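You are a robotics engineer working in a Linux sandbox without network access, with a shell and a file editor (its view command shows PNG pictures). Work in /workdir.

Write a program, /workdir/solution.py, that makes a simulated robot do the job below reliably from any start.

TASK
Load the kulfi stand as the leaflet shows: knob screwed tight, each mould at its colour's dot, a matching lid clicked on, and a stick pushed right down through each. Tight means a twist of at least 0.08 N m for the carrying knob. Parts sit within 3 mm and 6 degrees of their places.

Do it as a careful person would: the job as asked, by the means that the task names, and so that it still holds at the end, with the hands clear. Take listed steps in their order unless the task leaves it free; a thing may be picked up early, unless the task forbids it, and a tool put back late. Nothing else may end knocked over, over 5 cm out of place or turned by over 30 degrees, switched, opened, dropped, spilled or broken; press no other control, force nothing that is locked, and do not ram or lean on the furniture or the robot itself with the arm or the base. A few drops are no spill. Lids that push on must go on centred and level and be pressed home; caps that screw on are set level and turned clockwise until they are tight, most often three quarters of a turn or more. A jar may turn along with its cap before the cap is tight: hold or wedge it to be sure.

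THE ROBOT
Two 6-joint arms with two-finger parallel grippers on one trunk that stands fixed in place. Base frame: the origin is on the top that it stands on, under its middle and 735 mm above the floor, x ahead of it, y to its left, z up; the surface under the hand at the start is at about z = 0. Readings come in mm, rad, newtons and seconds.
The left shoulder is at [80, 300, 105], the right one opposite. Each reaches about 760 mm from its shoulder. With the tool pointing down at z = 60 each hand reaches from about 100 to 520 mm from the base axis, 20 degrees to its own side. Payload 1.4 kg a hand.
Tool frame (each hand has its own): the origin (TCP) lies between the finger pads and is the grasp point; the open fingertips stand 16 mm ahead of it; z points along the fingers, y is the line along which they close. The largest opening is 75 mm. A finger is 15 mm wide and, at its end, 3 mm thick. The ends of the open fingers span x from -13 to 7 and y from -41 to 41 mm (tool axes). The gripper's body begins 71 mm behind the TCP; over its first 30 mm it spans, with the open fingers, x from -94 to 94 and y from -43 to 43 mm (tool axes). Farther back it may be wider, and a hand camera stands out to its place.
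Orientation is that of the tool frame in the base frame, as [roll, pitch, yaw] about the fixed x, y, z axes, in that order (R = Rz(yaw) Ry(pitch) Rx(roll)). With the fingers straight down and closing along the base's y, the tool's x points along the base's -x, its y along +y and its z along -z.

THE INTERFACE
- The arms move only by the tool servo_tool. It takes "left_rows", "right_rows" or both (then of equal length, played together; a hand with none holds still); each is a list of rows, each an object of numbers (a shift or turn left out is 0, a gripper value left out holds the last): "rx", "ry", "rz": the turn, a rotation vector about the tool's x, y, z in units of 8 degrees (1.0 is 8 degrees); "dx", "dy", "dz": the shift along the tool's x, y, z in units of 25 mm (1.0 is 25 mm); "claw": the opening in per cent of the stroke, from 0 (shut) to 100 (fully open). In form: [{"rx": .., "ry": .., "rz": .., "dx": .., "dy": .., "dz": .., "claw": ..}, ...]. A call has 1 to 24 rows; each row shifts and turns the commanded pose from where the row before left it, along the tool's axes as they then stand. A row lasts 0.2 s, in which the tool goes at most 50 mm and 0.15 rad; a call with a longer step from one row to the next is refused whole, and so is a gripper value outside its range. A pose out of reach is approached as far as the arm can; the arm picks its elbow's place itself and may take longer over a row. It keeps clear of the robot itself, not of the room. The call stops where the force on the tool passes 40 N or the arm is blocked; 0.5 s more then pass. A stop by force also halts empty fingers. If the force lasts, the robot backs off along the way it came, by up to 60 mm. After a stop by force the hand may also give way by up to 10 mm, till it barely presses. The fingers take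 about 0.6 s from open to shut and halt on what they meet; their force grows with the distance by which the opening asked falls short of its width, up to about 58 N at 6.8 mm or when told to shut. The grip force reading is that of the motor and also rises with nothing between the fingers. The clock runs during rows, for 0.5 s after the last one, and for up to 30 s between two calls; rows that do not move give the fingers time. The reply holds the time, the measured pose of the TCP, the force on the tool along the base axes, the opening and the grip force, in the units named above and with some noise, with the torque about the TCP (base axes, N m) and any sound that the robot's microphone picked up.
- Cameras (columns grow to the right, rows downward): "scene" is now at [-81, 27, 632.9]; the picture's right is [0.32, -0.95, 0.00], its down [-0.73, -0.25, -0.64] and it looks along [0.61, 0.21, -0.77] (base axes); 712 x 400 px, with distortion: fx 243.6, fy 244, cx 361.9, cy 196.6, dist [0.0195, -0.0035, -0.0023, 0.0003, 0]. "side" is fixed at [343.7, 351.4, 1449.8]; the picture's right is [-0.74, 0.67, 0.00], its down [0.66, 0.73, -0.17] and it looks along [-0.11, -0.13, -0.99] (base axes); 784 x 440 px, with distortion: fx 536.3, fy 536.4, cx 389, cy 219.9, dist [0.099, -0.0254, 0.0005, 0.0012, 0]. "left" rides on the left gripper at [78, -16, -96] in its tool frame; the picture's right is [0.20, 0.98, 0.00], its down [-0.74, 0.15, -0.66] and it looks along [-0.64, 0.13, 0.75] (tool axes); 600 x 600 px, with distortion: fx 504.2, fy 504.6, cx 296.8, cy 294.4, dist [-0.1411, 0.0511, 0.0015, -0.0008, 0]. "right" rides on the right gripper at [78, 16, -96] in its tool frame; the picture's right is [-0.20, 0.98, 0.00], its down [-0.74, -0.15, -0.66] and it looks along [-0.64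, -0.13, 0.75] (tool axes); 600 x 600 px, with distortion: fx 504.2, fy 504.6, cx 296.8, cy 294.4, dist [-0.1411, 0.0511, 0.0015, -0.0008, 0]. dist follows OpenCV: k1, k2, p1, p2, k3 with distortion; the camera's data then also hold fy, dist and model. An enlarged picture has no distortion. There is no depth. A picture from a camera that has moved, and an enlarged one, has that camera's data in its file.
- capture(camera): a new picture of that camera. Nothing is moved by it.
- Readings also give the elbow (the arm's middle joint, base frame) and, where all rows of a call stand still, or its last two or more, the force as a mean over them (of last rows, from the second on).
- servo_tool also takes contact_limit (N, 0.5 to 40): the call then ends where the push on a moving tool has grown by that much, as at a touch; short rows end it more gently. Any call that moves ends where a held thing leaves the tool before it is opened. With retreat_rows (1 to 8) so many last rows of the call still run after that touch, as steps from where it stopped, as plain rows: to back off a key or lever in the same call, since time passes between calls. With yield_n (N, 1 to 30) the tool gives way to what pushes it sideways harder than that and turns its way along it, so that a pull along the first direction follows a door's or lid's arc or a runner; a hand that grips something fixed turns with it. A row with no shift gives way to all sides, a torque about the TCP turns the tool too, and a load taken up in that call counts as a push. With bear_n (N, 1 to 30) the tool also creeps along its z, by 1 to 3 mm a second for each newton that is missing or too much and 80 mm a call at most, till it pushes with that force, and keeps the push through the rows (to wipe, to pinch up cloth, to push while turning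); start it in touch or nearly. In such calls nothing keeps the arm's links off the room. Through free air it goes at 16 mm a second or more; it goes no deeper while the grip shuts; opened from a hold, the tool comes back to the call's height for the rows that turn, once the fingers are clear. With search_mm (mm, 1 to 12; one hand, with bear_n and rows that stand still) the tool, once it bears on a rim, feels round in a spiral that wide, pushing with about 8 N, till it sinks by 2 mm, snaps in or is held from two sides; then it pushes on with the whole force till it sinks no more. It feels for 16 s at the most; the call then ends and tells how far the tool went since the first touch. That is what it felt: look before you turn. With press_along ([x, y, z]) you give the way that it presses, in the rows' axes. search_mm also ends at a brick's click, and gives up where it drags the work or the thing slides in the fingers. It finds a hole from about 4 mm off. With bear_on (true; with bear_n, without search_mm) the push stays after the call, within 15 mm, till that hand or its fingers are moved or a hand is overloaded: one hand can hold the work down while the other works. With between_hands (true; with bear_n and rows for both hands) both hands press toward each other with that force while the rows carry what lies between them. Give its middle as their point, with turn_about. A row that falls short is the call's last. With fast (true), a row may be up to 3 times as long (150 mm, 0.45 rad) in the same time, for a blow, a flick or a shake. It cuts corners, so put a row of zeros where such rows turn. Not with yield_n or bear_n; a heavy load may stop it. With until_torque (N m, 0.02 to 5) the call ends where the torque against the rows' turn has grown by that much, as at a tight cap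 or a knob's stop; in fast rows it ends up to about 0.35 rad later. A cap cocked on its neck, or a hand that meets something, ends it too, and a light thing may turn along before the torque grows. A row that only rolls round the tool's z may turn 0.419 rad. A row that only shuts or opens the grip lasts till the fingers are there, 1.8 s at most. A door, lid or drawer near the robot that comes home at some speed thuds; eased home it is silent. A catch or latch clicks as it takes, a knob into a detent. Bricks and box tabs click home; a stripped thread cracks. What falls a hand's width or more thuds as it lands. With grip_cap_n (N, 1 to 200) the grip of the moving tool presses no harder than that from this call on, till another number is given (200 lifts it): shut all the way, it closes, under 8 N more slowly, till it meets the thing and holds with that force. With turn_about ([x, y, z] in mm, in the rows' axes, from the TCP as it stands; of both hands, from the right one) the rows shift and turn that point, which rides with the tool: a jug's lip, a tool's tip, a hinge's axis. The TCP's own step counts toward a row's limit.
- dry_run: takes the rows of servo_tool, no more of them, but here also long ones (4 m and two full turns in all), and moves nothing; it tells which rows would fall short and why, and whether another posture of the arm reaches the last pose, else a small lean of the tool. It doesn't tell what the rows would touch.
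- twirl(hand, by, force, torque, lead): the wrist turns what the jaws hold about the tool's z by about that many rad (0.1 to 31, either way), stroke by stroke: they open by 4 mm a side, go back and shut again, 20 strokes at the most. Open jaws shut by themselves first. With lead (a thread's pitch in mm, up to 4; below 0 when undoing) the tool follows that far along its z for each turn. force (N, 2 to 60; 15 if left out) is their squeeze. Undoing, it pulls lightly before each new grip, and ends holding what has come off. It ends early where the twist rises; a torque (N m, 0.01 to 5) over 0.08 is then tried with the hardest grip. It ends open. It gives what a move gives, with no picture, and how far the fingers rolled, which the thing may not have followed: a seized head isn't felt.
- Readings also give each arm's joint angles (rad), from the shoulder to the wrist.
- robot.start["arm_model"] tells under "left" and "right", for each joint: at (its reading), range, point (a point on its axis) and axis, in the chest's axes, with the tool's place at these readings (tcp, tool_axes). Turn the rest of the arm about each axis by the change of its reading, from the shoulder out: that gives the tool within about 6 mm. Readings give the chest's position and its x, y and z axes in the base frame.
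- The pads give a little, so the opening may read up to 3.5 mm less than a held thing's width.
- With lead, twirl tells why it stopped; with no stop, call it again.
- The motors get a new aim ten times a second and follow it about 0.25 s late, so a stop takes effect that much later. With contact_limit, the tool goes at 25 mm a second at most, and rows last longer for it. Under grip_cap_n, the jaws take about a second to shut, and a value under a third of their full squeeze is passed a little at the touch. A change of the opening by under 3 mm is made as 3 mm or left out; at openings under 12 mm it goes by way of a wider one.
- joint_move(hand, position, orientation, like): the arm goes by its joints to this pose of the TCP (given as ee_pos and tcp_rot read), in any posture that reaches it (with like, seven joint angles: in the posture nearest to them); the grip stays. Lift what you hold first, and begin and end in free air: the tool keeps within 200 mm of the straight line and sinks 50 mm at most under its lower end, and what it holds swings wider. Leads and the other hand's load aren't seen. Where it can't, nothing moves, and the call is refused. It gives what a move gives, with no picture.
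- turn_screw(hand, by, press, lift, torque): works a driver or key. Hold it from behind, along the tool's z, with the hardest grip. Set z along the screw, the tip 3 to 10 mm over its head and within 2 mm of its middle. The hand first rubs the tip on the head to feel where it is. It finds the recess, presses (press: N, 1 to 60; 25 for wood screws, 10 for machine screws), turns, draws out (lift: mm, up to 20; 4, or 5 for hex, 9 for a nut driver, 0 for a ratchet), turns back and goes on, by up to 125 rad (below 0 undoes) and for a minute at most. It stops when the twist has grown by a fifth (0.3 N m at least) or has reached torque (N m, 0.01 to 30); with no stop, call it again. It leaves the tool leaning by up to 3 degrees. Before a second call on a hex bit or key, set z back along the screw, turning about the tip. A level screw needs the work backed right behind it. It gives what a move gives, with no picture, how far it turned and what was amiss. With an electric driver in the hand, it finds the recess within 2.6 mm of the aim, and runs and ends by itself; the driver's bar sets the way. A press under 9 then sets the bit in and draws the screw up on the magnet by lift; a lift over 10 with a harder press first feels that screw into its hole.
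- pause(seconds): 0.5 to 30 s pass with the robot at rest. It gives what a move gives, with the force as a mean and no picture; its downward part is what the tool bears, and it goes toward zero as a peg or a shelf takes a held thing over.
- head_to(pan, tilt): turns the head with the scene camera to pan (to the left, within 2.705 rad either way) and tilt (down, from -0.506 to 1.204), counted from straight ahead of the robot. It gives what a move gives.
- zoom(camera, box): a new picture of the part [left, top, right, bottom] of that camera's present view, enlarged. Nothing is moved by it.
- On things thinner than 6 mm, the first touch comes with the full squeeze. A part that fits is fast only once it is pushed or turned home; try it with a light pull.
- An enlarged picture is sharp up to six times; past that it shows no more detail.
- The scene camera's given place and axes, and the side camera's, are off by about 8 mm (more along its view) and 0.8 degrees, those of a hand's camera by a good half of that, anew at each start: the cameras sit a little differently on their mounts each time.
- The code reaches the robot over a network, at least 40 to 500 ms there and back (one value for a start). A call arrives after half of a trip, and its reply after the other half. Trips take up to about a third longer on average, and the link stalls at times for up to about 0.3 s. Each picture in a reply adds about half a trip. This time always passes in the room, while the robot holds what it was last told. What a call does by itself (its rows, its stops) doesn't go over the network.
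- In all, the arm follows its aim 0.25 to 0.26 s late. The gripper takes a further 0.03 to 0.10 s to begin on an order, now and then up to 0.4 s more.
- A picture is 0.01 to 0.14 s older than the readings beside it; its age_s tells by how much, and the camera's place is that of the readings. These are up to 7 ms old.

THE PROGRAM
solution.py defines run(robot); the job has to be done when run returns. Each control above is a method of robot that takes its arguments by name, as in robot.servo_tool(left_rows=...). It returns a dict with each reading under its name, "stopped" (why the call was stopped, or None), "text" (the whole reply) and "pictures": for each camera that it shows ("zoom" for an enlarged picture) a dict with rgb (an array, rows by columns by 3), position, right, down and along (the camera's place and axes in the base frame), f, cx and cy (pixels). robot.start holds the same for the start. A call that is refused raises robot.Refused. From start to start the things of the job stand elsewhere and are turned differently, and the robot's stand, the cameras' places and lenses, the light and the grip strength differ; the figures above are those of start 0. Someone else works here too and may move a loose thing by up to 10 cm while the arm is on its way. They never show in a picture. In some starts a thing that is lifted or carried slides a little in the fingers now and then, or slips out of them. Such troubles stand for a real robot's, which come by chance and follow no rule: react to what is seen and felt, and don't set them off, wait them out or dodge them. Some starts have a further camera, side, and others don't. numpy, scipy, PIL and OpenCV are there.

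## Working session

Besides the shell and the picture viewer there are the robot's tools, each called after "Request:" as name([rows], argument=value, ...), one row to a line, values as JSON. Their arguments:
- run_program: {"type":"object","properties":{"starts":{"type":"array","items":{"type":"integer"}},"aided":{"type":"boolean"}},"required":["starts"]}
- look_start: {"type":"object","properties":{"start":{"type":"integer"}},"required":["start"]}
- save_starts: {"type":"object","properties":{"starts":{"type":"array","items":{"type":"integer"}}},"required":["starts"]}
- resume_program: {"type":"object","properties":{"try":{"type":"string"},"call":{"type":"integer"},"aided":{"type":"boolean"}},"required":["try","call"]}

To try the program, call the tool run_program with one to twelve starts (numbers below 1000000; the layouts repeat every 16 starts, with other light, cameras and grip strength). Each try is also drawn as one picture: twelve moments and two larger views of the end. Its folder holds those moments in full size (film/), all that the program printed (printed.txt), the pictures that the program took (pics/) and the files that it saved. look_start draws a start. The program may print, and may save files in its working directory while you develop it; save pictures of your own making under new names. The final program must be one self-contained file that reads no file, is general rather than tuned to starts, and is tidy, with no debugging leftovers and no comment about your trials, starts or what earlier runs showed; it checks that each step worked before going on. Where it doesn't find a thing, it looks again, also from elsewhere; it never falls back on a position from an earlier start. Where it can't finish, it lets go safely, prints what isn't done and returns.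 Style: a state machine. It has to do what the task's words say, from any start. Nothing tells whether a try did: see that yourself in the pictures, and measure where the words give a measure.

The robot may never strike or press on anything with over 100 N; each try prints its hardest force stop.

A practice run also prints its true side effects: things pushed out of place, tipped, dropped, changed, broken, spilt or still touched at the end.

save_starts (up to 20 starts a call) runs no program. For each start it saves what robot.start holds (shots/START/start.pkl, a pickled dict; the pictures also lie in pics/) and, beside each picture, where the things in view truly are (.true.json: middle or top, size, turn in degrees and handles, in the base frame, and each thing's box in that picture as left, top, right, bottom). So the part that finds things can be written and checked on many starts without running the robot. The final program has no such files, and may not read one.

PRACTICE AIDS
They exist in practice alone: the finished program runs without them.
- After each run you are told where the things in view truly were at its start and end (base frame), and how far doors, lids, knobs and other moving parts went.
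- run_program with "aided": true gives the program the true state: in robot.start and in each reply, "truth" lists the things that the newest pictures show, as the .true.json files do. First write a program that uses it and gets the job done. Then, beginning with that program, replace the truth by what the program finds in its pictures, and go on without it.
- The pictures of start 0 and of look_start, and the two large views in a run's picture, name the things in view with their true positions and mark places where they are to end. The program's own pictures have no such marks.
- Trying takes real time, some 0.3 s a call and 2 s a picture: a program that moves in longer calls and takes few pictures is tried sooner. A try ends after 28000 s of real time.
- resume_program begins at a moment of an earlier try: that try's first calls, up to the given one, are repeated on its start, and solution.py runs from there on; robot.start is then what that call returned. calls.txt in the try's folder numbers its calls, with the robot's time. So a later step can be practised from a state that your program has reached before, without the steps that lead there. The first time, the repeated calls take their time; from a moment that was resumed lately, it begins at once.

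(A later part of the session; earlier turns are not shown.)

```bash
cd /workdir && cat src/d_room.py src/e_arm.py
```

```text
# ---------------------------------------------------------------- the room

@dataclass(eq=False)
class Part:
    shape: Turned
    colour: str
    pose: Pose
    ring: int = None        # the ring that it stands in or over
    done: bool = False      # fitted and checked
    lost: bool = False      # not where it was last seen
    home: bool = False      # felt or heard to go home
    setbacks: int = 0       # how often a step with it has failed

    def lose(self):
        self.ring, self.done, self.lost, self.home = None, False, True, False

    def __str__(self):
        return f"{self.colour} {self.shape.name}" if self.colour in FLAVOURS else self.shape.name


@dataclass(eq=False)
class Box:
    low: np.ndarray
    high: np.ndarray


class Room:
    """What is known of the table: the stand, the parts, and what else the hands must keep off."""

    CELL = 2.0
    CORNER = np.array([0.0, -560.0])

    def __init__(self):
        self.stand = None
        self.parts = []
        self.holders = []       # the mould rack and the stick block
        self.leaflet = np.inf, 0.0      # x of its foot, y of its near end
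        self.basket = np.inf    # y of its near rim
        self.bare = np.zeros((280, 610), bool)

    def all(self, shape):
        return [part for part in self.parts if part.shape is shape]

    def in_ring(self, shape, ring):
        return next((part for part in self.all(shape) if part.ring == ring), None)

    def seat(self, shape, ring):
        """Where a part of this shape belongs."""
        if shape is KNOB:
            return Pose(self.stand.at(KNOB_SEAT - DECK), self.stand.frame)
        if shape is MOULD:
            return Pose(self.stand.world(STAND.rings[ring] + UP * (MOULD_SEAT - DECK)), self.stand.frame)
        if shape is LID:
            top, depth = self.in_ring(MOULD, ring).pose.at(MOULD.height), MOULD.height - LID_SEAT
        else:
            top, depth = self.in_ring(LID, ring).pose.at(LID.height), LID_SEAT + LID.height - STICK_SEAT
        return Pose(top - self.stand.axis * depth, self.stand.frame)

    def offset(self, part):
        """How far the top of a fitted part is aside of its place and above it, and how far it leans."""
        seat = self.seat(part.shape, part.ring)
        x, y, z = seat.local(part.pose.at(part.shape.height))
        return np.hypot(x, y), z - part.shape.height, lean(part.pose.axis @ seat.frame)

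    def sits(self, part, leeway=0.0):
        """Whether a fitted part is in its place, as far as a picture can tell."""
        aside, above, leaning = self.offset(part)
        return aside < 2.9 + leeway and abs(above) < 2.4 + leeway and leaning < (5 + leeway) * DEG

    def shift_stand(self, move):
        """Move the stand, with what is fitted in it, by a rigid motion."""
        self.stand = carried(self.stand, move.origin, move.frame)
        for part in self.parts:
            if part.done:
                part.pose = carried(part.pose, move.origin, move.frame)

    def cells(self):
        x, y = np.indices(self.bare.shape) * self.CELL + self.CORNER[:, None, None]
        return np.dstack([x, y, 0 * x])

    def note_table(self, view):
        """Mark where the view shows the bare table top."""
        cells = self.cells()
        blue = (view.paint("table", cells) > 0.9) & (sample(view.saturation, view.project(cells)) > 0.22)
        self.bare |= cv2.erode(blue.astype(np.uint8), np.ones((3, 3), np.uint8)) > 0

    def elbow_room(self, points):
        """How far the bare table top reaches round each point; parts that rest on it don't count."""
        bare, cells = self.bare.copy(), self.cells()
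        for part in self.parts:
            if part.pose.world(part.shape.hull)[:, 2].min() < BOARD / 2 and not part.lost:
                bare |= np.linalg.norm(cells - part.pose.world(part.shape.middle), axis=-1) < 34
        reach = cv2.distanceTransform(bare.astype(np.uint8), cv2.DIST_L2, 5) * self.CELL
        return sample(reach, (points[..., 1::-1] - self.CORNER[::-1]) / self.CELL)

    def note_fixtures(self):
        """Place the holders round their parts, the leaflet behind them and the basket beside them."""
        self.holders = []
        for shape, rim in ((MOULD, [33, 33, 0]), (STICK, [23, 24, 0])):
            feet = [p.pose.origin * [1, 1, 0] for p in self.all(shape) if lean(p.pose.axis) < 10 * DEG]
            feet = [foot for foot in feet if gap(foot, np.median(feet, 0)) < 130]
            if feet:
                self.holders.append(Box(np.min(feet, 0) - rim, np.max(feet, 0) + rim + UP * HOLDER))
                if shape is MOULD and len(feet) > 3:
                    self.basket = np.max(feet, 0)[1] + 70
        places = np.array([p.pose.origin for p in self.all(MOULD) + self.all(LID)] + [np.zeros(3)])
        self.leaflet = max(places[:, 0].max() + 35, self.stand.origin[0] + 123), self.stand.origin[1] + 285

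    def distance(self, points, ignore=(), beyond=40.0):
        """How far the points are from the nearest thing on the table; at most beyond."""
        flat = points.reshape(-1, 3)
        nearest = np.full(len(flat), beyond)
        low = np.flatnonzero(flat[:, 2] < KNOB_SEAT + 45 + beyond)
        x, y, z = flat[low].T
        things = [(part.shape, part.pose) for part in self.parts if part not in ignore and not part.lost]
        for shape, pose in things + [(STAND, self.stand)] * (STAND not in ignore):
            ends, reach = np.array([pose.origin, pose.at(shape.height)]), shape.radius + beyond
            (x0, y0, _), (x1, y1, z1) = ends.min(0) - reach, ends.max(0) + reach
            near = low[(x > x0) & (x < x1) & (y > y0) & (y < y1) & (z < z1)]
            nearest[near] = np.minimum(nearest[near], shape.distance(*pose.local(flat[near]).T))
        for box in self.holders:
            if box not in ignore:
                nearest[low] = np.minimum(nearest[low], np.maximum(box.low - flat[low], flat[low] - box.high).max(1))
        return nearest.reshape(points.shape[:-1])

    def fence(self, points):
        """How far the points are from the leaflet, the basket, the trunk and the table's far side."""
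        x, y, z = np.moveaxis(points, -1, 0)
        foot, end = self.leaflet
        leaflet = np.maximum(np.maximum((foot + 0.27 * z - x) * 0.96, end - y), z - 300)
        return np.min([leaflet, np.maximum(self.basket - y, z - 100), np.hypot(x, y) - 55, foot + 170 - x], 0)

    def cover(self, *ignore, below=-np.inf):
        """A test for points that are too low, or that things other than the ignored ones hide."""
        def hidden(points, eye):
            rays = points[:, None] + unit(eye - points)[:, None] * np.arange(1.0, 170, 4.5)[:, None]
            return (self.distance(rays, ignore, 0.0) < -0.7).any(1) | (points[:, 2] < below)
        return hidden


# ---------------------------------------------------------------- cameras and arms

def enlarge(robot, camera, start, direction, half_angle):
    """An enlarged picture about a direction that is given in the camera's axes."""
    picture = start["pictures"][camera]
    size = np.array(picture["rgb"].shape[1::-1], float)
    half = np.clip(half_angle * picture["f"] / size[1], 1 / 12, 0.5) * size
    middle = direction[:2] / max(direction[2], 1e-3) * picture["f"] + [picture["cx"], picture["cy"]]
    middle = np.clip(middle, half, size - half)
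    box = [float(value) for value in (*(middle - half), *(middle + half))]
    return robot.zoom(camera=camera, box=box)["pictures"]["zoom"]


class Head:
    """The scene camera. errors holds the turn and the shift by which it is off its stated pose."""

    SPREAD = np.r_[np.full(3, 0.8 * DEG), np.full(3, 8.0)]

    def __init__(self, robot):
        self.robot, self.errors = robot, np.zeros(6)
        self.stated = camera_pose(robot.start["pictures"]["scene"])

    @staticmethod
    def camera(stated, errors):
        return stated[0] + errors[3:], stated[1] @ turn(errors[:3])

    def correct(self, errors):
        self.errors = errors

    def look(self, point, size):
        eye, frame = self.camera(self.stated, self.errors)
        direction = (point - eye) @ frame
        picture = enlarge(self.robot, "scene", self.robot.start, direction, size / 2 / direction[2])
        self.stated = camera_pose(picture)
        view = View(picture, *self.camera(self.stated, self.errors))
        view.source = self, self.stated
        return view


def hand_spheres(opening):
    """Centres and radii of spheres that cover the gripper and its camera, in the tool frame."""
    spheres = []
    for z in (14.5, 10, 4, -3, -11, -20, -29, -39, -50, -62):
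        back, front, thick = (np.interp(z, FINGER_Z, edge) for edge in (FINGER_BACK, FINGER_FRONT, FINGER_THICK))
        r = min(thick / 2, 9)
        for x in np.linspace(back + r, front - r, 2 + int((front - back) / (6 + 2 * r))):
            for y in {r, thick - r}:
                spheres += [(x, side * (opening / 2 + y), z, r) for side in (-1, 1)]
    spheres += [(x, y, -82, 13) for x in np.linspace(-84, 0, 6) for y in np.linspace(-35, 35, 5)]
    spheres += [(-46, 0, z, 34) for z in (-115, -140)] + [(-82, 0, -103, 16)]
    spheres += [(x, 0, -123 + 0.16 * x, 14) for x in (0, 20, 40, 60)]
    spheres = np.array(spheres)
    return spheres[:, :3], spheres[:, 3]


class Arm:
    """An arm with its hand camera.

    errors holds the six joints' offsets from their readings, the turn and the shift of the
    camera on its mount, and the shift of the arm's foot. Postures and poses here are the
    true ones, with these applied.
    """

    SPREAD = np.r_[np.array([0.7, 0.7, 1, 2.5, 2, 2, 0.4, 0.4, 0.4]) * DEG, 3, 3, 5, 11, 1.5, 1.5]
    STROKE = 75.0

    def __init__(self, robot, hand, room):
        self.robot, self.hand, self.room = robot, hand, room
        model, chest = robot.start["arm_model"][hand], np.array(robot.start["chest position"])
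        self.stated, self.chain = Chain(model, chest), Chain(model, chest)
        eye, frame = camera_pose(robot.start["pictures"][hand])
        tool = Pose(model["tcp"] + chest, Rotation.from_matrix(np.array(model["tool_axes"]).T).as_matrix())
        self.mount = Pose(tool.local(eye), tool.frame.T @ frame)
        self.errors = np.zeros(15)
        self.other = self.load = self.grip = self.hold = None
        self.barred = []        # postures where the robot would not go on, to spare itself
        self.random = np.random.default_rng(0)
        self.read(robot.start)

    # What it is and sees

    def read(self, reply):
        self.reply, self.opening = reply, reply[f"{self.hand}_opening"]
        self.reading = self.chain.angles(reply[f"{self.hand}_joint angles"])
        frame = Rotation.from_euler("xyz", reply[f"{self.hand}_tcp_rot"]).as_matrix()
        finer = self.stated.inverse(np.array(reply[f"{self.hand}_ee_pos"]), frame)
        if np.abs(finer - self.reading).max() < 0.02:
            self.reading = finer
        if self.load:
            self.load.pose = carried(self.hold, *self.pose)

    @property
    def posture(self):
        return self.reading + self.errors[:6]

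    @property
    def pose(self):
        return self.chain.forward(self.posture)

    def lens(self, errors):
        return Pose(self.mount.origin + errors[9:12], self.mount.frame @ turn(errors[6:9]))

    def camera(self, reading, errors):
        pose = carried(self.lens(errors), *self.stated.forward(reading + errors[:6]))
        return pose.origin + errors[12:], pose.frame

    def correct(self, errors):
        self.errors, self.chain.base = errors, self.stated.base + errors[12:]

    def look(self, point, size):
        """A picture from the hand that spans size mm about the point."""
        eye, frame = self.camera(self.reading, self.errors)
        direction = (point - eye) @ frame
        picture = enlarge(self.robot, self.hand, self.robot.start, direction, size / 2 / max(direction[2], 1))
        eye, frame = camera_pose(picture)
        axes = frame @ self.mount.frame.T
        self.reading = self.stated.inverse(eye - axes @ self.mount.origin, axes)
        tool, lens, opening = Pose(*self.pose), self.lens(self.errors).origin, self.opening
        view = View(picture, *self.camera(self.reading, self.errors),
                    hides=lambda points: behind_fingers(tool.local(points), lens, opening))
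        view.source = self, self.reading
        return view

    # Where it can go

    def postures(self, tcp, frame):
        """The postures for these poses, and how far each is from a joint's limit.

        Where the wrist cannot bend quite far enough, the tool leans outward a little, and
        the slack is negative by that lean. It is -inf for poses out of reach.
        """
        q, ease = self.chain.inverse(tcp, frame), 0.0
        outward = np.cross(heading(np.nan_to_num(q[..., 0])), UP)
        for _ in range(2):
            ease = np.clip(ease + np.nan_to_num(q[..., 3] - self.errors[3] - self.chain.high[3] + 0.015), 0, 6 * DEG)
            q = self.chain.inverse(tcp, turn(outward * ease[..., None]) @ frame)
        slack = self.chain.slack(q - self.errors[:6])
        return np.nan_to_num(q), np.where(slack < -0.005, -np.inf, np.where(ease > 0, -ease, slack))

    def bones(self, q):
        """Centres of spheres of 42 mm that cover the wrist and the forearm."""
        joints = self.chain.joints(q)
        forearm = [joints[..., 1:2, :] * share + joints[..., 2:3, :] * (1 - share) for share in (0.25, 0.5)]
        return np.concatenate([joints[..., 2:, :]] + forearm, -2)

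    def clearance(self, q, opening, ignore=(), with_load=True, floor=BOARD):
        """The least gap between this arm with its load and anything else, for each posture.

        floor is the height of the surface under the fingertips.
        """
        centres, radii = hand_spheres(opening)
        centres, radii = np.vstack([centres, self.mount.origin + [7, 0, -9]]), np.r_[radii, 22]
        if self.load:
            ignore = (*ignore, self.load)
            if with_load:
                hull = self.hold.world(self.load.shape.hull)
                centres, radii = np.vstack([centres, hull]), np.r_[radii, np.ones(len(hull))]
        tcp, frame = self.chain.forward(q)
        hand = tcp[:, None] + centres @ frame.transpose(0, 2, 1)
        bones = self.bones(q)
        points, sizes = np.concatenate([hand, bones], 1), np.r_[radii, np.full(bones.shape[1], 42)]
        free = np.minimum(self.room.distance(points, ignore, 66.0), self.room.fence(points))
        floors = np.r_[np.where(centres[:, 2] > -35, floor, BOARD), np.full(bones.shape[1], BOARD)]
        free = np.minimum(free, points[..., 2] - floors + 3)
        for centre in (*self.other.bones(self.other.posture), self.other.pose[0] + 50 * UP):
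            free = np.minimum(free, np.linalg.norm(points - centre, axis=-1) - 110)
        shoulder, elbow = self.chain.joints(q)[:, :2].transpose(1, 0, 2)
        for centre in (self.chain.base + 40 * UP, shoulder, (2 * shoulder + elbow) / 3, (shoulder + 2 * elbow) / 3):
            own = np.linalg.norm(hand - centre[..., None, :], axis=-1) - 50
            free[:, :len(radii)] = np.minimum(free[:, :len(radii)], own)
        return np.min([(free - sizes).min(1)] + [self.effort(q, barred) / 3 - 12 for barred in self.barred], 0)

    def sight(self, tcp, frame, point, ignore=()):
        """How freely the camera sees the point from each pose, in mm."""
        eyes = tcp + frame @ self.mount.origin
        rays = point + (eyes - point)[:, None] * np.linspace(0.15, 1, 24)[:, None]
        return np.minimum(self.room.distance(rays, (*ignore, self.load)), self.room.fence(rays)).min(1)

    @staticmethod
    def effort(a, b):
        """Roughly how far the hand moves between two postures, in mm."""
        return np.linalg.norm((a - b) * [330, 330, 330, 200, 200, 110], axis=-1)

    def route(self, goal, opening, margin=10.0):
        """Postures that lead to the goal on straight lines in joint space, clear of everything."""
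        start = self.posture
        ends = np.array([start, goal])
        room_at_ends = self.clearance(ends, opening)

        def passable(a, b):
            line = np.linspace(a, b, 3 + int(self.effort(a, b) / 9))
            needed = np.minimum(room_at_ends - 0.7 + self.effort(line[:, None], ends) / 15, margin).min(1)
            return all((self.clearance(line[part], opening) > needed[part]).all()
                       for part in (slice(1, None, 4), slice(None)))

        if passable(start, goal):
            return [goal]
        tcp, frame = self.chain.forward(ends)
        share = self.random.choice([0, 0, 0.25, 0.5, 0.75, 1, 1], (500, 1))
        between, axes = self.chain.forward(start + share * (goal - start))
        scale = self.random.uniform(0, 1, (500, 1))
        places = between + self.random.normal(0, 70, (500, 3)) * scale ** 2 * [1, 1, 0]
        places[:, 2] += self.random.uniform(10, 150, 500)
        outward = np.cross(unit((places - self.chain.base) * [1, 1, 0]), UP)
        vias, slack = self.postures(places, turn(outward * scale * 25 * DEG) @ axes)
        vias = vias[slack > 0.03]
        vias = vias[self.clearance(vias, opening) > margin]
        vias = vias[np.argsort(self.effort(start, vias) + self.effort(vias, goal))][:140]
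        near_start, near_goal = [], []
        for via in vias:
            leaves, arrives = passable(start, via), passable(via, goal)
            if leaves and arrives:
                return [via, goal]
            pairs = [(via, b) for b in near_goal] * leaves + [(a, via) for a in near_start] * arrives
            for a, b in sorted(pairs, key=lambda pair: -min(self.chain.forward(np.array(pair))[0][:, 2]))[:3]:
                if passable(a, b):
                    return [a, b, goal]
            near_start += [via] * leaves
            near_goal += [via] * arrives
        if margin > 5:
            return self.route(goal, opening, 4.0)
        raise Trouble(f"the {self.hand} arm finds no free way")

    # How it moves

    def rows(self, postures, step, arc=0.12):
        """Rows of at most step mm and arc rad that lead through the postures, gently at both ends."""
        corners = np.vstack([self.posture, postures]) - self.errors[:6]
        line = np.vstack([np.linspace(a, b, 30) for a, b in zip(corners, corners[1:])])
        tcp, frame = self.chain.forward(line)
        lengths = np.maximum(np.linalg.norm(np.diff(tcp, axis=0), axis=1) / step,
                             angle_between(frame[1:], frame[:-1]) / arc)
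        along = np.r_[0, np.cumsum(lengths + 1e-9)]
        count = int(np.ceil(along[-1]))
        marks = np.r_[0, np.arange(count) + 0.5, count] if count > 1 else np.array([0, 1])
        line = np.column_stack([np.interp(marks * along[-1] / count, along, joint) for joint in line.T])
        tcp, frame = self.chain.forward(line)
        shifts = np.einsum("ni,nij->nj", np.diff(tcp, axis=0), frame[:-1]) / 25
        turns = Rotation.from_matrix(frame[:-1].transpose(0, 2, 1) @ frame[1:]).as_rotvec() / (8 * DEG)
        return [dict(zip(("dx", "dy", "dz", "rx", "ry", "rz"), map(float, row)))
                for row in np.hstack([shifts, turns])]

    def allows(self, tcp, frame):
        """Ask the robot whether it would go to a pose near by, or would stop short of itself."""
        goal = self.postures(tcp, frame)[0]
        if "would meet the robot" in self.robot.dry_run(**{f"{self.hand}_rows": self.rows([goal], 40, 0.5)})["text"]:
            self.barred.append(goal)
            return False
        return True

    def servo(self, rows, **options):
        """Play the rows; returns why they were stopped, or None."""
        for first in range(0, len(rows), 24):
            self.read(self.robot.servo_tool(**{f"{self.hand}_rows": rows[first:first + 24]}, **options))
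            stopped = self.reply["stopped"]
            self.check_load(wait="left the tool" in (stopped or ""))
            if "would meet the robot" in self.reply["text"]:
                self.barred.append(self.posture)
                raise Trouble(f"the {self.hand} arm comes too near the robot itself")
            if stopped:
                return stopped
        return None

    def check_load(self, wait):
        """Notice that the fingers have shut on nothing."""
        if self.load and wait:
            self.read(self.robot.pause(seconds=1.5))
        if self.load and self.opening < 0.6 * self.load.shape.radius:
            part, self.load = self.load, None
            part.lose()
            raise Trouble(f"the {part} slipped out of the fingers")

    def travel(self, goal, opening=None):
        """Go to a posture round all obstacles; an empty hand takes the opening on its way."""
        for via in self.route(goal, max(self.opening, opening or 0)):
            rows = self.rows([via], 22 if self.load else 32)
            if opening:
                rows[0]["claw"] = 100 * opening / self.STROKE
            if self.servo(rows):
                raise Trouble(f"the {self.hand} arm was stopped on its way")

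    def slide(self, tcp, frame, step=15.0, arc=0.12, **options):
        """Go straight to a pose; returns why the move was stopped, or None."""
        here, axes = self.pose
        rotation = Rotation.from_matrix(frame @ axes.T).as_rotvec()
        shares = np.linspace(0, 1, 7 + int(np.linalg.norm(rotation) / 0.1))[1:, None]
        line, slack = self.postures(here + shares * (tcp - here), turn(shares * rotation) @ axes)
        if slack.min() == -np.inf:
            raise Trouble(f"the {self.hand} arm cannot reach")
        return self.servo(self.rows(line, step, arc), **options)

    def creep(self, tcp, frame, touch=22):
        """Go slowly to a pose unless something is in the way; returns how far it fell short.

        Friction in the joints can pass for a touch, so a stop counts only when it recurs.
        """
        for attempt in range(4):
            before = self.pose[0]
            stopped = self.slide(tcp, frame, 5.0, contact_limit=touch)
            if not stopped or (attempt and np.linalg.norm(self.pose[0] - before) < 1.5):
                break
        return float(np.linalg.norm(tcp - self.pose[0]))

    def settle(self, tcp, frame, within=0.7):
        """Go to a pose near by, and correct what the soft joints leave of the way."""
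        tip = self.hold.origin if self.load else np.array([0, 0, 12.0])
        goal, slack = self.postures(tcp, frame)
        if slack > -np.inf:
            eased = self.chain.forward(goal)[1]
            tcp, frame = tcp + (frame - eased) @ tip, eased
        for _ in range(7):
            here, axes = self.pose
            off = tcp + frame @ tip - here - axes @ tip
            LOG('settle', off, angle_between(frame, axes) / DEG)  #dev
            if np.hypot(off[0], off[1]) < within and abs(off[2]) < 2 * within and angle_between(frame, axes) < 1.2 * DEG:
                return
            self.nudge(tcp, frame)

    def nudge(self, tcp, frame):
        """One step toward a pose near by; a short step is taken only in part, since it tends to overshoot."""
        here, axes = self.pose
        share = 1.0 if np.linalg.norm(tcp - here) > 3 else 0.8
        rotation = Rotation.from_matrix(frame @ axes.T).as_rotvec()
        if self.slide(here + share * (tcp - here), turn(share * rotation) @ axes, 8.0):
            raise Trouble(f"the {self.hand} arm was stopped")

    def push(self, direction, force, **options):
        """Press in a direction with this force and ease off again; returns whether something snapped."""
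        way = [float(value) for value in direction @ self.pose[1]]
        self.servo([{"dz": 0.0}] * 8, bear_n=force, press_along=way, **options)
        heard = self.reply["text"].partition("heard:")[2]
        self.ease_off(direction)
        return "snap" in heard or "click" in heard

    def ease_off(self, direction):
        """End the push of the soft joints: a stop at a touch brings their aim back to where the tool is."""
        step = dict(zip(("dx", "dy", "dz"), map(float, direction @ self.pose[1] * 1.5 / 25)))
        self.servo([step] * 4, contact_limit=0.5)

    def jaws(self, opening, **options):
        self.servo([{"claw": 100 * min(opening / self.STROKE, 1)}], **options)
```

```bash
cd /workdir && cat src/f_cal.py src/g_look.py
```

```text
# ---------------------------------------------------------------- calibration

class Calibration:
    """Finds the errors of both arms and of the head from sightings of things that stood still."""

    def __init__(self, room, cameras):
        self.room, self.cameras = room, cameras
        self.sightings, self.tips = [], []

    def add_fingers(self, arm):
        """Note where the hand camera sees its own open fingertips."""
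        tool = Pose(*arm.pose)
        view = arm.look(tool.at(8), 100)
        view.hides = None
        pose = best_fit(view, FINGERS, tool, (4, 4, 0.1 * DEG, 0.1 * DEG))
        SHOW(view, [(FINGERS, pose)], f'fingers {tool.local(pose.origin)}', None, tool)  #dev
        if pose.support > 0.75:
            self.tips.append((arm, (pose.origin - view.eye) @ view.frame))

    def add(self, view, landmark, pose):
        """Note a free fit of the stand or of an upright part."""
        if landmark is not STAND and (pose.support < 0.65 or lean(pose.axis) > 6 * DEG):
            return
        point = pose.origin if landmark is STAND else pose.at(landmark.shape.height * 0.9)
        self.sightings.append((*view.source, landmark, (point - view.eye) @ view.frame, view.frame.T @ pose.frame))

    def solve(self, level_spread=20.0):
        """level_spread is how closely the parts are held to the height of the table or a board."""
        parts = list(dict.fromkeys(s[2] for s in self.sightings if s[2] is not STAND))
        spread = np.concatenate([camera.SPREAD for camera in self.cameras])
        bounds = np.cumsum([len(camera.SPREAD) for camera in self.cameras])
        stand = self.room.stand
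        first = np.r_[np.concatenate([camera.errors for camera in self.cameras]) / spread,
                      stand.origin[:2], np.arctan2(stand.frame[1, 0], stand.frame[0, 0]) / DEG,
                      np.ravel([part.pose.origin for part in parts])]
        groups = []
        for camera in self.cameras:
            own = [s for s in self.sightings if s[0] is camera]
            if own:
                states = [s[1] for s in own]
                state = np.array(states) if isinstance(camera, Arm) else tuple(map(np.array, zip(*states)))
                index = np.array([len(parts) if s[2] is STAND else parts.index(s[2]) for s in own])
                groups.append((camera, state, index, np.array([s[3] for s in own]), np.array([s[4] for s in own])))
        heights = np.array([part.shape.height * 0.9 for part in parts] + [0.0])

        def unpack(x):
            errors = dict(zip(self.cameras, np.split(x[:bounds[-1]] * spread, bounds[:-1])))
            x0, y0, yaw = x[bounds[-1]:bounds[-1] + 3]
            feet = np.vstack([x[bounds[-1] + 3:].reshape(-1, 3), [x0, y0, DECK]])
            return errors, feet, turn(UP * yaw * DEG)

        def misses(x):
            errors, feet, axes = unpack(x)
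            levels = feet[:-1, 2]
            terms = [x[:bounds[-1]], (levels - np.where(levels > BOARD / 2, BOARD, 0)) / level_spread]
            for camera, state, index, seen, seen_axes in groups:
                eyes, frames = camera.camera(state, errors[camera])
                off = np.einsum("ni,nij->nj", (feet + heights[:, None] * UP)[index] - eyes, frames) - seen
                reach = np.linalg.norm(seen, axis=1, keepdims=True)
                deep = (off * seen / reach).sum(1, keepdims=True)
                terms += [(off - deep * seen / reach) / (0.2 + 0.001 * reach), deep / (0.2 + 0.005 * reach)]
                whole = index == len(parts)
                if whole.any():
                    twist = Rotation.from_matrix(frames[whole] @ seen_axes[whole] @ axes.T).as_rotvec()
                    terms.append(twist / (0.0008 * DEG * reach[whole]))
            terms += [(arm.lens(errors[arm]).local(np.zeros(3)) - seen) / [0.2, 0.3, 0.7] for arm, seen in self.tips]
            return np.concatenate([term.ravel() for term in terms])

        def robust(x):
            terms = misses(x)
            data = terms[bounds[-1]:]
            return np.r_[terms[:bounds[-1]], data / (1 + (data / 2) ** 2) ** 0.25]

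        solution = least_squares(robust, first, method="lm", max_nfev=40 * len(first))
        errors, feet, axes = unpack(solution.x)
        for camera in self.cameras:
            camera.correct(errors[camera])
        for part, foot in zip(parts, feet):
            part.pose = upright(foot)
        self.room.stand = Pose(feet[-1], axes)
        LOG('calib n', len(self.sightings), 'rms', np.sqrt(np.mean(misses(solution.x)[bounds[-1]:] ** 2)), 'stand', feet[-1], *[np.r_[e[:9] / DEG, e[9:]].round(1) if len(e) > 6 else '' for e in errors.values()], 'levels', feet[:-1, 2].round(1))  #dev


# ---------------------------------------------------------------- finding things

COUNTS = {KNOB: 1, MOULD: 6, LID: 6, STICK: 6}


def resting_ways(shape, usual):
    """(axes, height of the middle) for the ways in which a part stands, or else may lie."""
    if usual:
        levels = (0, BOARD) if shape is LID else (BOARD,) if shape is STICK else (BOARD, 0)
        return [(np.eye(3), level + shape.height / 2) for level in levels]
    tilt, height, count = {LID: (25, 19, 8), MOULD: (83.5, 22, 24), KNOB: (72, 17, 16), STICK: (90, HOLDER + 3.5, 48)}[shape]
    return [(turn(heading(angle) * tilt * DEG), height) for angle in np.arange(count) * 2 * np.pi / count]


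def directions(count):
    """Unit vectors that are spread evenly all round."""
    z = np.linspace(1, -1, 2 * count + 1)[1::2, None]
    return heading(np.arange(count) * np.pi * (3 - 5 ** 0.5)) * np.sqrt(1 - z ** 2) + UP * z


class Eyes:
    """Finds, measures and keeps track of the stand and the parts."""

    def __init__(self, robot, room, arms):
        self.robot, self.room, self.arms = robot, room, arms
        self.head = Head(robot)
        self.calibration = Calibration(room, [*arms, self.head])

    def stand_in(self, view, centre, radius):
        """The stand as the view shows it, turned to match what is known of it."""
        pose = find_stand(view, centre, radius)
        if pose and self.room.stand and pose.frame[:, 0] @ self.room.stand.frame[:, 0] < 0:
            pose.frame = pose.frame @ turn(UP * np.pi)
        SHOW(view, [(STAND, pose)], 'stand')  #dev
        return pose

    def register(self, arm, point, size=170):
        """Measure the stand with all that is fitted in it from where the hand is now; returns the view.

        The joints have some play, so only what one picture shows is exactly placed against each other.
        """
        room, view = self.room, arm.look(point, size)
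        lines = [visible_outline(view, STAND, room.stand, room.cover(STAND))]
        lines += [visible_outline(view, part.shape, part.pose, room.cover(part)) for part in room.parts if part.done]
        whole, moved = Lines(lines, point), upright((0, 0, 0))
        for yaw in (0, -4, 4, -8, 8, -12, -16, -20, -25):
            if moved.support < (0.45 if abs(yaw) < 5 else 0.35):
                rotation = turn(UP * yaw * DEG)
                guess = Pose(room.stand.origin - rotation @ room.stand.origin, rotation)
                found = best_fit(view, whole, guess, (2.5, 1.5, 0.05 * DEG, 0.4 * DEG), enough=0.6)
                moved = max(moved, found, key=lambda pose: pose.support)
        SHOW(view, [(whole, moved)], f'register yaw {moved.frame[1, 0] / DEG:.2f}', None, upright((0, 0, 0)))  #dev
        if moved.support < 0.35:
            raise Trouble("the stand is not as it was")
        room.shift_stand(moved)
        return view

    def relocate(self):
        """Look from the head whether the stand has been moved."""
        room = self.room
        view = self.head.look(room.stand.origin, 420)
        pose = self.stand_in(view, room.stand.origin, 130)
        if pose and (gap(pose.origin, room.stand.origin) > 6 or angle_between(pose.frame, room.stand.frame) > 5 * DEG):
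            rotation = turn(UP * np.arctan2(*(pose.frame @ room.stand.frame.T)[1::-1, 0]))
            room.shift_stand(Pose((pose.origin - rotation @ room.stand.origin) * [1, 1, 0], rotation))

    def audit(self, views):
        """Measure the topmost part at each place of the stand, and look for missing parts in their seats."""
        room = self.room
        for ring in range(POST + 1):
            for shape in (KNOB,) if ring == POST else (MOULD, LID, STICK):
                colour = STAND.COLOURS[ring] if shape.colour == "any" else shape.colour
                part = room.in_ring(shape, ring)
                if part is None and self.missing(shape) > 0:
                    self.look_in_seat(views, Part(shape, colour, room.seat(shape, ring), ring))
                elif part and not (shape is MOULD and room.in_ring(LID, ring)):
                    self.reassess(views, part)
                if not (part and part.done):
                    break

    def look_in_seat(self, views, part):
        """Admit a part that has fallen into its place, or part of the way."""
        seat = part.pose
        for rise in range(0, 30 if part.shape is not STICK else 90, 4):
            part.pose = seat.raised(rise)
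            found = [pose for view in views if (pose := self.witness(view, part))]
            if len(found) > 1 and (part.shape is not STICK or any(self.shows_end(view, found[0]) for view in views)):
                part.pose = max(found, key=lambda pose: pose.support)
                return self.admit(part)

    def reassess(self, views, part):
        """Measure a part in the stand; it is lost if the views should show it and don't."""
        spread = (2, 1.5, 1 * DEG) if part.done else (4, 5, 4 * DEG)
        views = [view for view in views if self.in_sight(view, part, 0.6)]
        found = [pose for view in views if (pose := self.measure(view, part, 5, spread))]
        if found:
            fits = [Part(part.shape, part.colour, aligned(pose, part.pose.frame), part.ring) for pose in found]
            best = max(fits, key=lambda fit: (self.room.sits(fit, 1), fit.pose.support))
            LOG('audit', str(part), len(found), self.room.offset(best))  #dev
            if not (part.done and self.room.sits(best, 1.5)):
                part.pose, part.done = best.pose, False
            if self.room.offset(part)[0] > 9:
                part.ring, part.home = None, False
        elif len(views) > 1 and not part.done:
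            part.lose()

    def cover(self, shape, pose, *ignore):
        """What hides a part; one that stands as high as the boards may be in a holder."""
        racked = shape in (MOULD, STICK) and abs(pose.origin[2] - BOARD) < 6 and lean(pose.axis) < 10 * DEG
        return self.room.cover(*ignore, below=HOLDER if racked else -np.inf)

    def measure(self, view, part, radius, spread, sinks=(0,)):
        """The part's pose if the view shows it within radius of its place, or lower by one of sinks."""
        guess = part.pose
        hidden = self.cover(part.shape, guess, part)
        places = np.vstack([grid_around(guess.origin - UP * sink, radius, 2.0) for sink in sinks])
        scores = scan(view, view.mask(part.shape.colour), part.shape, guess.frame, places, hidden)
        starts = [guess] + [Pose(places[scores.argmax()], guess.frame)] * bool(scores.max() > 0.1)
        pose = None
        for start in starts:
            if pose is None or (pose.support < 0.93 and np.linalg.norm(start.origin - pose.origin) > 2):
                found = best_fit(view, part.shape, start, spread, hidden)
                pose = max(pose or found, found, key=lambda p: p.support)
        colour = self.colour(view, part.shape, pose)
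        good = pose.support > 0.5 if colour == part.colour else pose.support > 0.8 and colour is None
        SHOW(view, [(part.shape, pose)], f'{part} {good}', hidden, guess)  #dev
        return pose if good else None

    def in_sight(self, view, part, share=0.85):
        points = part.pose.world(part.shape.hull)
        points = points[part.pose.local(points)[:, 2] > part.shape.height - 30]
        return (view.shows(points) & ~self.room.cover(part)(points, view.eye)).mean() > share

    def review(self, view, shapes, radius):
        """Measure the loose parts that the view should show, and return those that it does."""
        seen = []
        for part in self.room.parts:
            if part.shape in shapes and part.ring is None and not part.lost and self.in_sight(view, part):
                pose = self.measure(view, part, radius, self.resting(part, 10))
                part.lost = pose is None
                if pose:
                    part.pose = pose
                    seen.append(part)
        return seen

    @staticmethod
    def resting(part, level):
        """How far a resting part may be from where it is thought to be, for a fit."""
        if part.shape is STICK:
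            return level, 1.5, 1.5 * DEG
        return level, level, (1.5 if lean(part.pose.axis) < 7 * DEG else 4) * DEG

    @staticmethod
    def colour(view, shape, pose):
        skin = pose.world(shape.skin)
        skin = skin[view.shows(skin)]
        names = FLAVOURS if shape.colour == "any" else [shape.colour]
        shares = {name: view.paint(name, skin).sum() / max(len(skin), 1) for name in names}
        best = max(shares, key=shares.get)
        return best if shares[best] > 0.3 else None

    @staticmethod
    def shows_end(view, pose):
        """Whether a stick ends where it should; the edges of other wooden things run on."""
        for way in (pose, flipped(STICK, pose)):
            points, tangents = visible_outline(view, STICK, way, lambda points, eye: way.local(points)[:, 2] < 112.6)
            if len(points) > 5 and way.axis[2] > -0.7 and view.nearest_edges(
                    view.project(points), view.normals(points, tangents), np.ones(len(points)))[1].mean() > 0.7:
                return True
        return False

    def missing(self, shape):
        return COUNTS[shape] - sum(not part.lost for part in self.room.all(shape))

    def overview(self):
        """Pictures of the whole table from the head."""
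        return [self.head.look(np.array([270.0, y, 40]), 360) for y in (-330, -110, 110, 340)]

    def explained(self, view, shape):
        """The pixels that known parts of this shape's sort of colour take up."""
        mask = np.zeros(view.rgb.shape[:2], np.float32)
        for part in self.room.parts:
            hull = part.pose.world(part.shape.hull)
            if not part.lost and part.shape.colour == shape.colour and view.covers(hull).any():
                cv2.fillConvexPoly(mask, cv2.convexHull(view.project(hull).clip(-2000, 2000).astype(np.int32)), 1)
        return mask

    def unexplained(self, view, shape, colour):
        """The pixels that have this colour in full, and that no known part accounts for."""
        return view.mask(f"full {colour}" if shape.colour == "any" else colour) * (1 - self.explained(view, shape))

    def resting_leads(self, views, shape, usual):
        """The likeliest poses of unknown parts that rest on a level top, each with the view that shows it best."""
        cells = np.stack(np.meshgrid(np.arange(40, 500, 2.5), np.arange(-520, 620, 2.5), [0.0]), -1).reshape(-1, 3)
        cells, leads = cells[self.room.fence(cells) > -5], []
        if shape is STICK and not usual:
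            cells = cells[self.room.distance(cells + 20 * UP, [STAND, *self.room.parts]) < 0]
        masks = [self.unexplained(view, shape, shape.colour) for view in views]
        steep = [np.flatnonzero(view.covers(cells + 25 * UP, -60) & (unit(view.eye - cells)[:, 2] > 0.5)) for view in views]
        for frame, height in resting_ways(shape, usual) if len(cells) else ():
            origin = UP * height - frame @ shape.middle
            places, hidden = cells + origin, self.cover(shape, Pose(origin, frame))
            scores = np.zeros((len(views), len(places)))
            for score, view, mask, shown in zip(scores, views, masks, steep):
                if len(shown):
                    score[shown] = scan(view, mask, shape, frame, places[shown], hidden)
            total = np.sort(scores, 0)[-3:].clip(0).sum(0) * (scores.max(0) > 0.26)
            for _ in range(16 if usual else 5):
                best = total.argmax()
                if total[best] > 0:
                    leads.append((total[best], Pose(places[best], frame), views[scores[:, best].argmax()]))
                    total[np.linalg.norm(places - places[best], axis=1) < 9 + shape.radius / 2] = 0
        spread = (2, 1.5, 1.5 * DEG) if shape is STICK and usual else (8, 6, (2 if usual else 12) * DEG)
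        for _, guess, view in sorted(leads, key=lambda lead: -lead[0])[:40]:
            if not self.taken(view, shape, guess):
                yield best_fit(view, shape, guess, spread, self.cover(shape, guess)), view, spread

    def stray_leads(self, views, shape, colour, centre):
        """Poses at any lean and height near the centre, where a part would fill unexplained colour in the views."""
        cells = np.vstack([grid_around(centre * [1, 1, 0] + UP * z, 130, 4.0) for z in range(4, 150, 4)])
        cells, signs, votes = cells[self.room.fence(cells) > 0], [], []
        for view in views:
            scale, mask = view.focal / view.depth(centre), self.unexplained(view, shape, colour)
            if shape is STICK:
                mask *= cv2.morphologyEx(view.mask(colour), cv2.MORPH_TOPHAT, np.ones((int(15 * scale) + 1,) * 2))
            signs.append(mask + view.mask(colour) - 1)
            votes.append(sample(cv2.GaussianBlur(mask + signs[-1], (0, 0), scale * shape.radius / 3), view.project(cells)))
        total = np.sum(votes, 0) * (np.sort(votes, 0)[-2] > 0.3)
        likely = np.argsort(-total)[:min(400, (total > 0).sum())]
        cells, leads = cells[likely], []
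        points = (shape.hull - shape.middle)[::len(shape.hull) // 23] * 0.85
        for axis in directions(800 if shape is STICK else 160) if len(cells) else ():
            if axis[2] > 0 or shape is not STICK:
                frame, score = swing(UP, axis), 0
                for view, sign in zip(views, signs):
                    facing = abs(unit(view.eye - centre) @ axis)
                    area = np.pi * shape.radius * facing + 2 * shape.height * np.sqrt(1 - facing ** 2)
                    score += area * sample(sign, view.project(cells[:, None] + points @ frame.T)).mean(1)
                leads.append((score.max(), Pose(cells[score.argmax()] - frame @ shape.middle, frame)))
        spread, hidden = (8, 8, 15 * DEG), self.room.cover()
        guesses = [guess for score, guess in sorted(leads, key=lambda lead: -lead[0])[:8] if score > 0]
        for shift in (-8, -4, 4, 8) * (shape is STICK):
            guesses += [Pose(guess.at(shift), guess.frame) for guess in guesses[:2]]
        if shape is not STICK:
            guesses += [flipped(shape, guess) for guess in guesses[:4]]
        poses = [fit(views, shape, guess, spread, hidden, (5, 4, 3, 2.5, 1.8, 1.2, 0.8, 0.6)) for guess in guesses]
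        for pose in sorted(poses, key=lambda pose: -pose.support)[:4]:
            yield pose, max(views, key=lambda view: len(visible_outline(view, shape, pose, hidden)[0])), spread

    def witness(self, view, part):
        """The part's pose as the view shows it, if enough of it is in view and near its place."""
        shape, pose = part.shape, part.pose
        shown = visible_outline(view, shape, pose, self.cover(shape, pose))[0]
        if len(shown) < 0.45 * len(shape.outline(pose.local(view.eye))[0]):
            return None
        found = self.measure(view, part, 5, (2, 1.5, 1 * DEG))
        if not found or np.linalg.norm(found.world(shape.middle) - pose.world(shape.middle)) > 8:
            return None
        if shape is STICK:
            in_line = sample(self.explained(view, shape), view.project(found.at(np.c_[[50, 70, 90, 110]]))).mean() > 0.5
            return found if found.support > 0.72 and not in_line else None
        return found if found.support > 0.62 else None

    def discover(self, shape, leads, views, needed=2):
        """Add the leads that are borne out from enough places; returns where others may lie."""
        hints = []
        while self.missing(shape) > 0 and (lead := next(leads, None)):
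            pose, view, spread = lead
            part = Part(shape, self.colour(view, shape, pose), pose)
            if pose.support < 0.5 or not part.colour or self.taken(view, shape, pose):
                continue
            witnesses = {other: found for other in views if (found := self.witness(other, part))}
            if shape is STICK and not any(self.shows_end(*witness) for witness in witnesses.items()):
                continue
            count = len({tuple(np.round(other.eye / 20)) for other in witnesses})
            SHOW(view, [(shape, pose)], f'discover {part} {count}', self.cover(shape, pose))  #dev
            if count >= needed:
                part.pose = fit(witnesses, shape, pose, spread, self.cover(shape, pose), (2.5, 1.8, 1.2, 0.8, 0.6))
                self.admit(part)
            elif count and all(gap(hint, pose.world(shape.middle)) > 25 for hint in hints):
                hints.append(pose.world(shape.middle))
        return hints

    def census(self, views, others=(), centre=None):
        """Add the missing parts that the views show, however they rest; returns places worth a look."""
        everything, hints = [*views, *others], []
        for stage in ("usual", "stray", "unusual"):
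            for shape in COUNTS:
                if stage != "stray":
                    sources = [self.resting_leads(views, shape, stage == "usual")]
                else:
                    sources = [self.stray_leads(everything, shape, colour, centre)
                               for colour in self.lacking(shape) if centre is not None]
                hints += [(shape, hint) for leads in sources for hint in self.discover(shape, leads, everything)]
        return [place for shape, place in hints if self.missing(shape) > 0] + self.glimpses(views)

    def lacking(self, shape):
        """The colours in which a part of this shape is missing."""
        colours = FLAVOURS if shape.colour == "any" else [shape.colour]
        found = [part.colour for part in self.room.all(shape) if not part.lost]
        return [colour for colour in colours if found.count(colour) < COUNTS[shape] / len(colours)]

    def glimpses(self, views):
        """Places where the views show some of the colour of a missing lid or mould."""
        cells, room = self.room.cells() + 20 * UP, self.room
        if self.missing(LID) <= 0 and self.missing(MOULD) <= 0:
            return []
        seen = sum(cv2.erode(sample(self.unexplained(view, LID, "any"), view.project(cells)), np.ones((4, 4)))
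                   * (unit(view.eye - cells)[..., 2] > 0.5) for view in views)
        seen *= (room.fence(cells) > 15) & (room.distance(cells, room.holders) > 12)
        count, _, stats, centres = cv2.connectedComponentsWithStats((seen > 0.5).astype(np.uint8))
        largest = sorted(range(1, count), key=lambda i: -stats[i, cv2.CC_STAT_AREA])[:3]
        return [cells[int(centres[i, 1]), int(centres[i, 0])] for i in largest]

    def complete(self):
        return all(self.missing(shape) <= 0 for shape in COUNTS)

    def taken(self, view, shape, pose):
        """Whether known parts fill this place, or cover it in the view."""
        core = np.array([pose.at(shape.height * share) for share in (0.35, 0.5, 0.75)])
        if self.room.distance(core, self.room.holders).min() < min(shape.radius - 4, 3):
            return True
        return self.room.cover()(pose.world(shape.skin), view.eye).mean() > 0.5

    def admit(self, found):
        """Take a newly found part for a lost one of its kind, or add it."""
        alike = [part for part in self.room.all(found.shape) if part.colour == found.colour]
        lost = [part for part in alike if part.lost]
        if lost:
            part = min(lost, key=lambda part: gap(part.pose.origin, found.pose.origin))
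            part.pose, part.ring, part.lost, part.done = found.pose, found.ring, False, False
        elif len(alike) < (2 if found.colour in FLAVOURS else COUNTS[found.shape]):
            self.room.parts.append(found)

    def vantage(self, arm, point, azimuth, tilt=15 * DEG, height=175.0):
        """Bring the hand camera to where it sees the point well, from about this direction."""
        turns, tilts, rays, heights = (a.ravel() for a in np.meshgrid(
            np.arange(-120, 121, 15) * DEG, np.arange(-10, 46, 5) * DEG, np.array([16, 21, 27, 34]) * DEG,
            height + np.array([-70, -35, 0, 20, 45])))
        frames = tool_frame(azimuth + turns, tilts)
        lens, aside = frames @ arm.mount.origin, np.full(len(rays), -arm.mount.origin[1] / 200)
        sights = np.einsum("nij,nj->ni", frames, np.column_stack([-np.sin(rays), aside, np.cos(rays)]))
        tcp = point - lens + sights * ((heights + lens[:, 2] - point[2]) / sights[:, 2])[:, None]
        q, slack = arm.postures(tcp, frames)
        cost = (np.abs(turns) + 2 * np.abs(tilts - tilt) + 2 * np.abs(rays - 21 * DEG)) / DEG + np.abs(heights - height) / 2
        able = np.flatnonzero(slack > 0.06)
        able = able[np.argsort(cost[able])][:600]
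        able = able[arm.clearance(q[able], arm.STROKE) > 18] if len(able) else able
        if not len(able):
            return False
        blind = arm.sight(tcp[able], frames[able], point + 25 * UP, [STAND]) < 3
        arm.travel(q[able[np.argmin(cost[able] + 60 * blind)]], None if arm.load else arm.STROKE)
        return True
```

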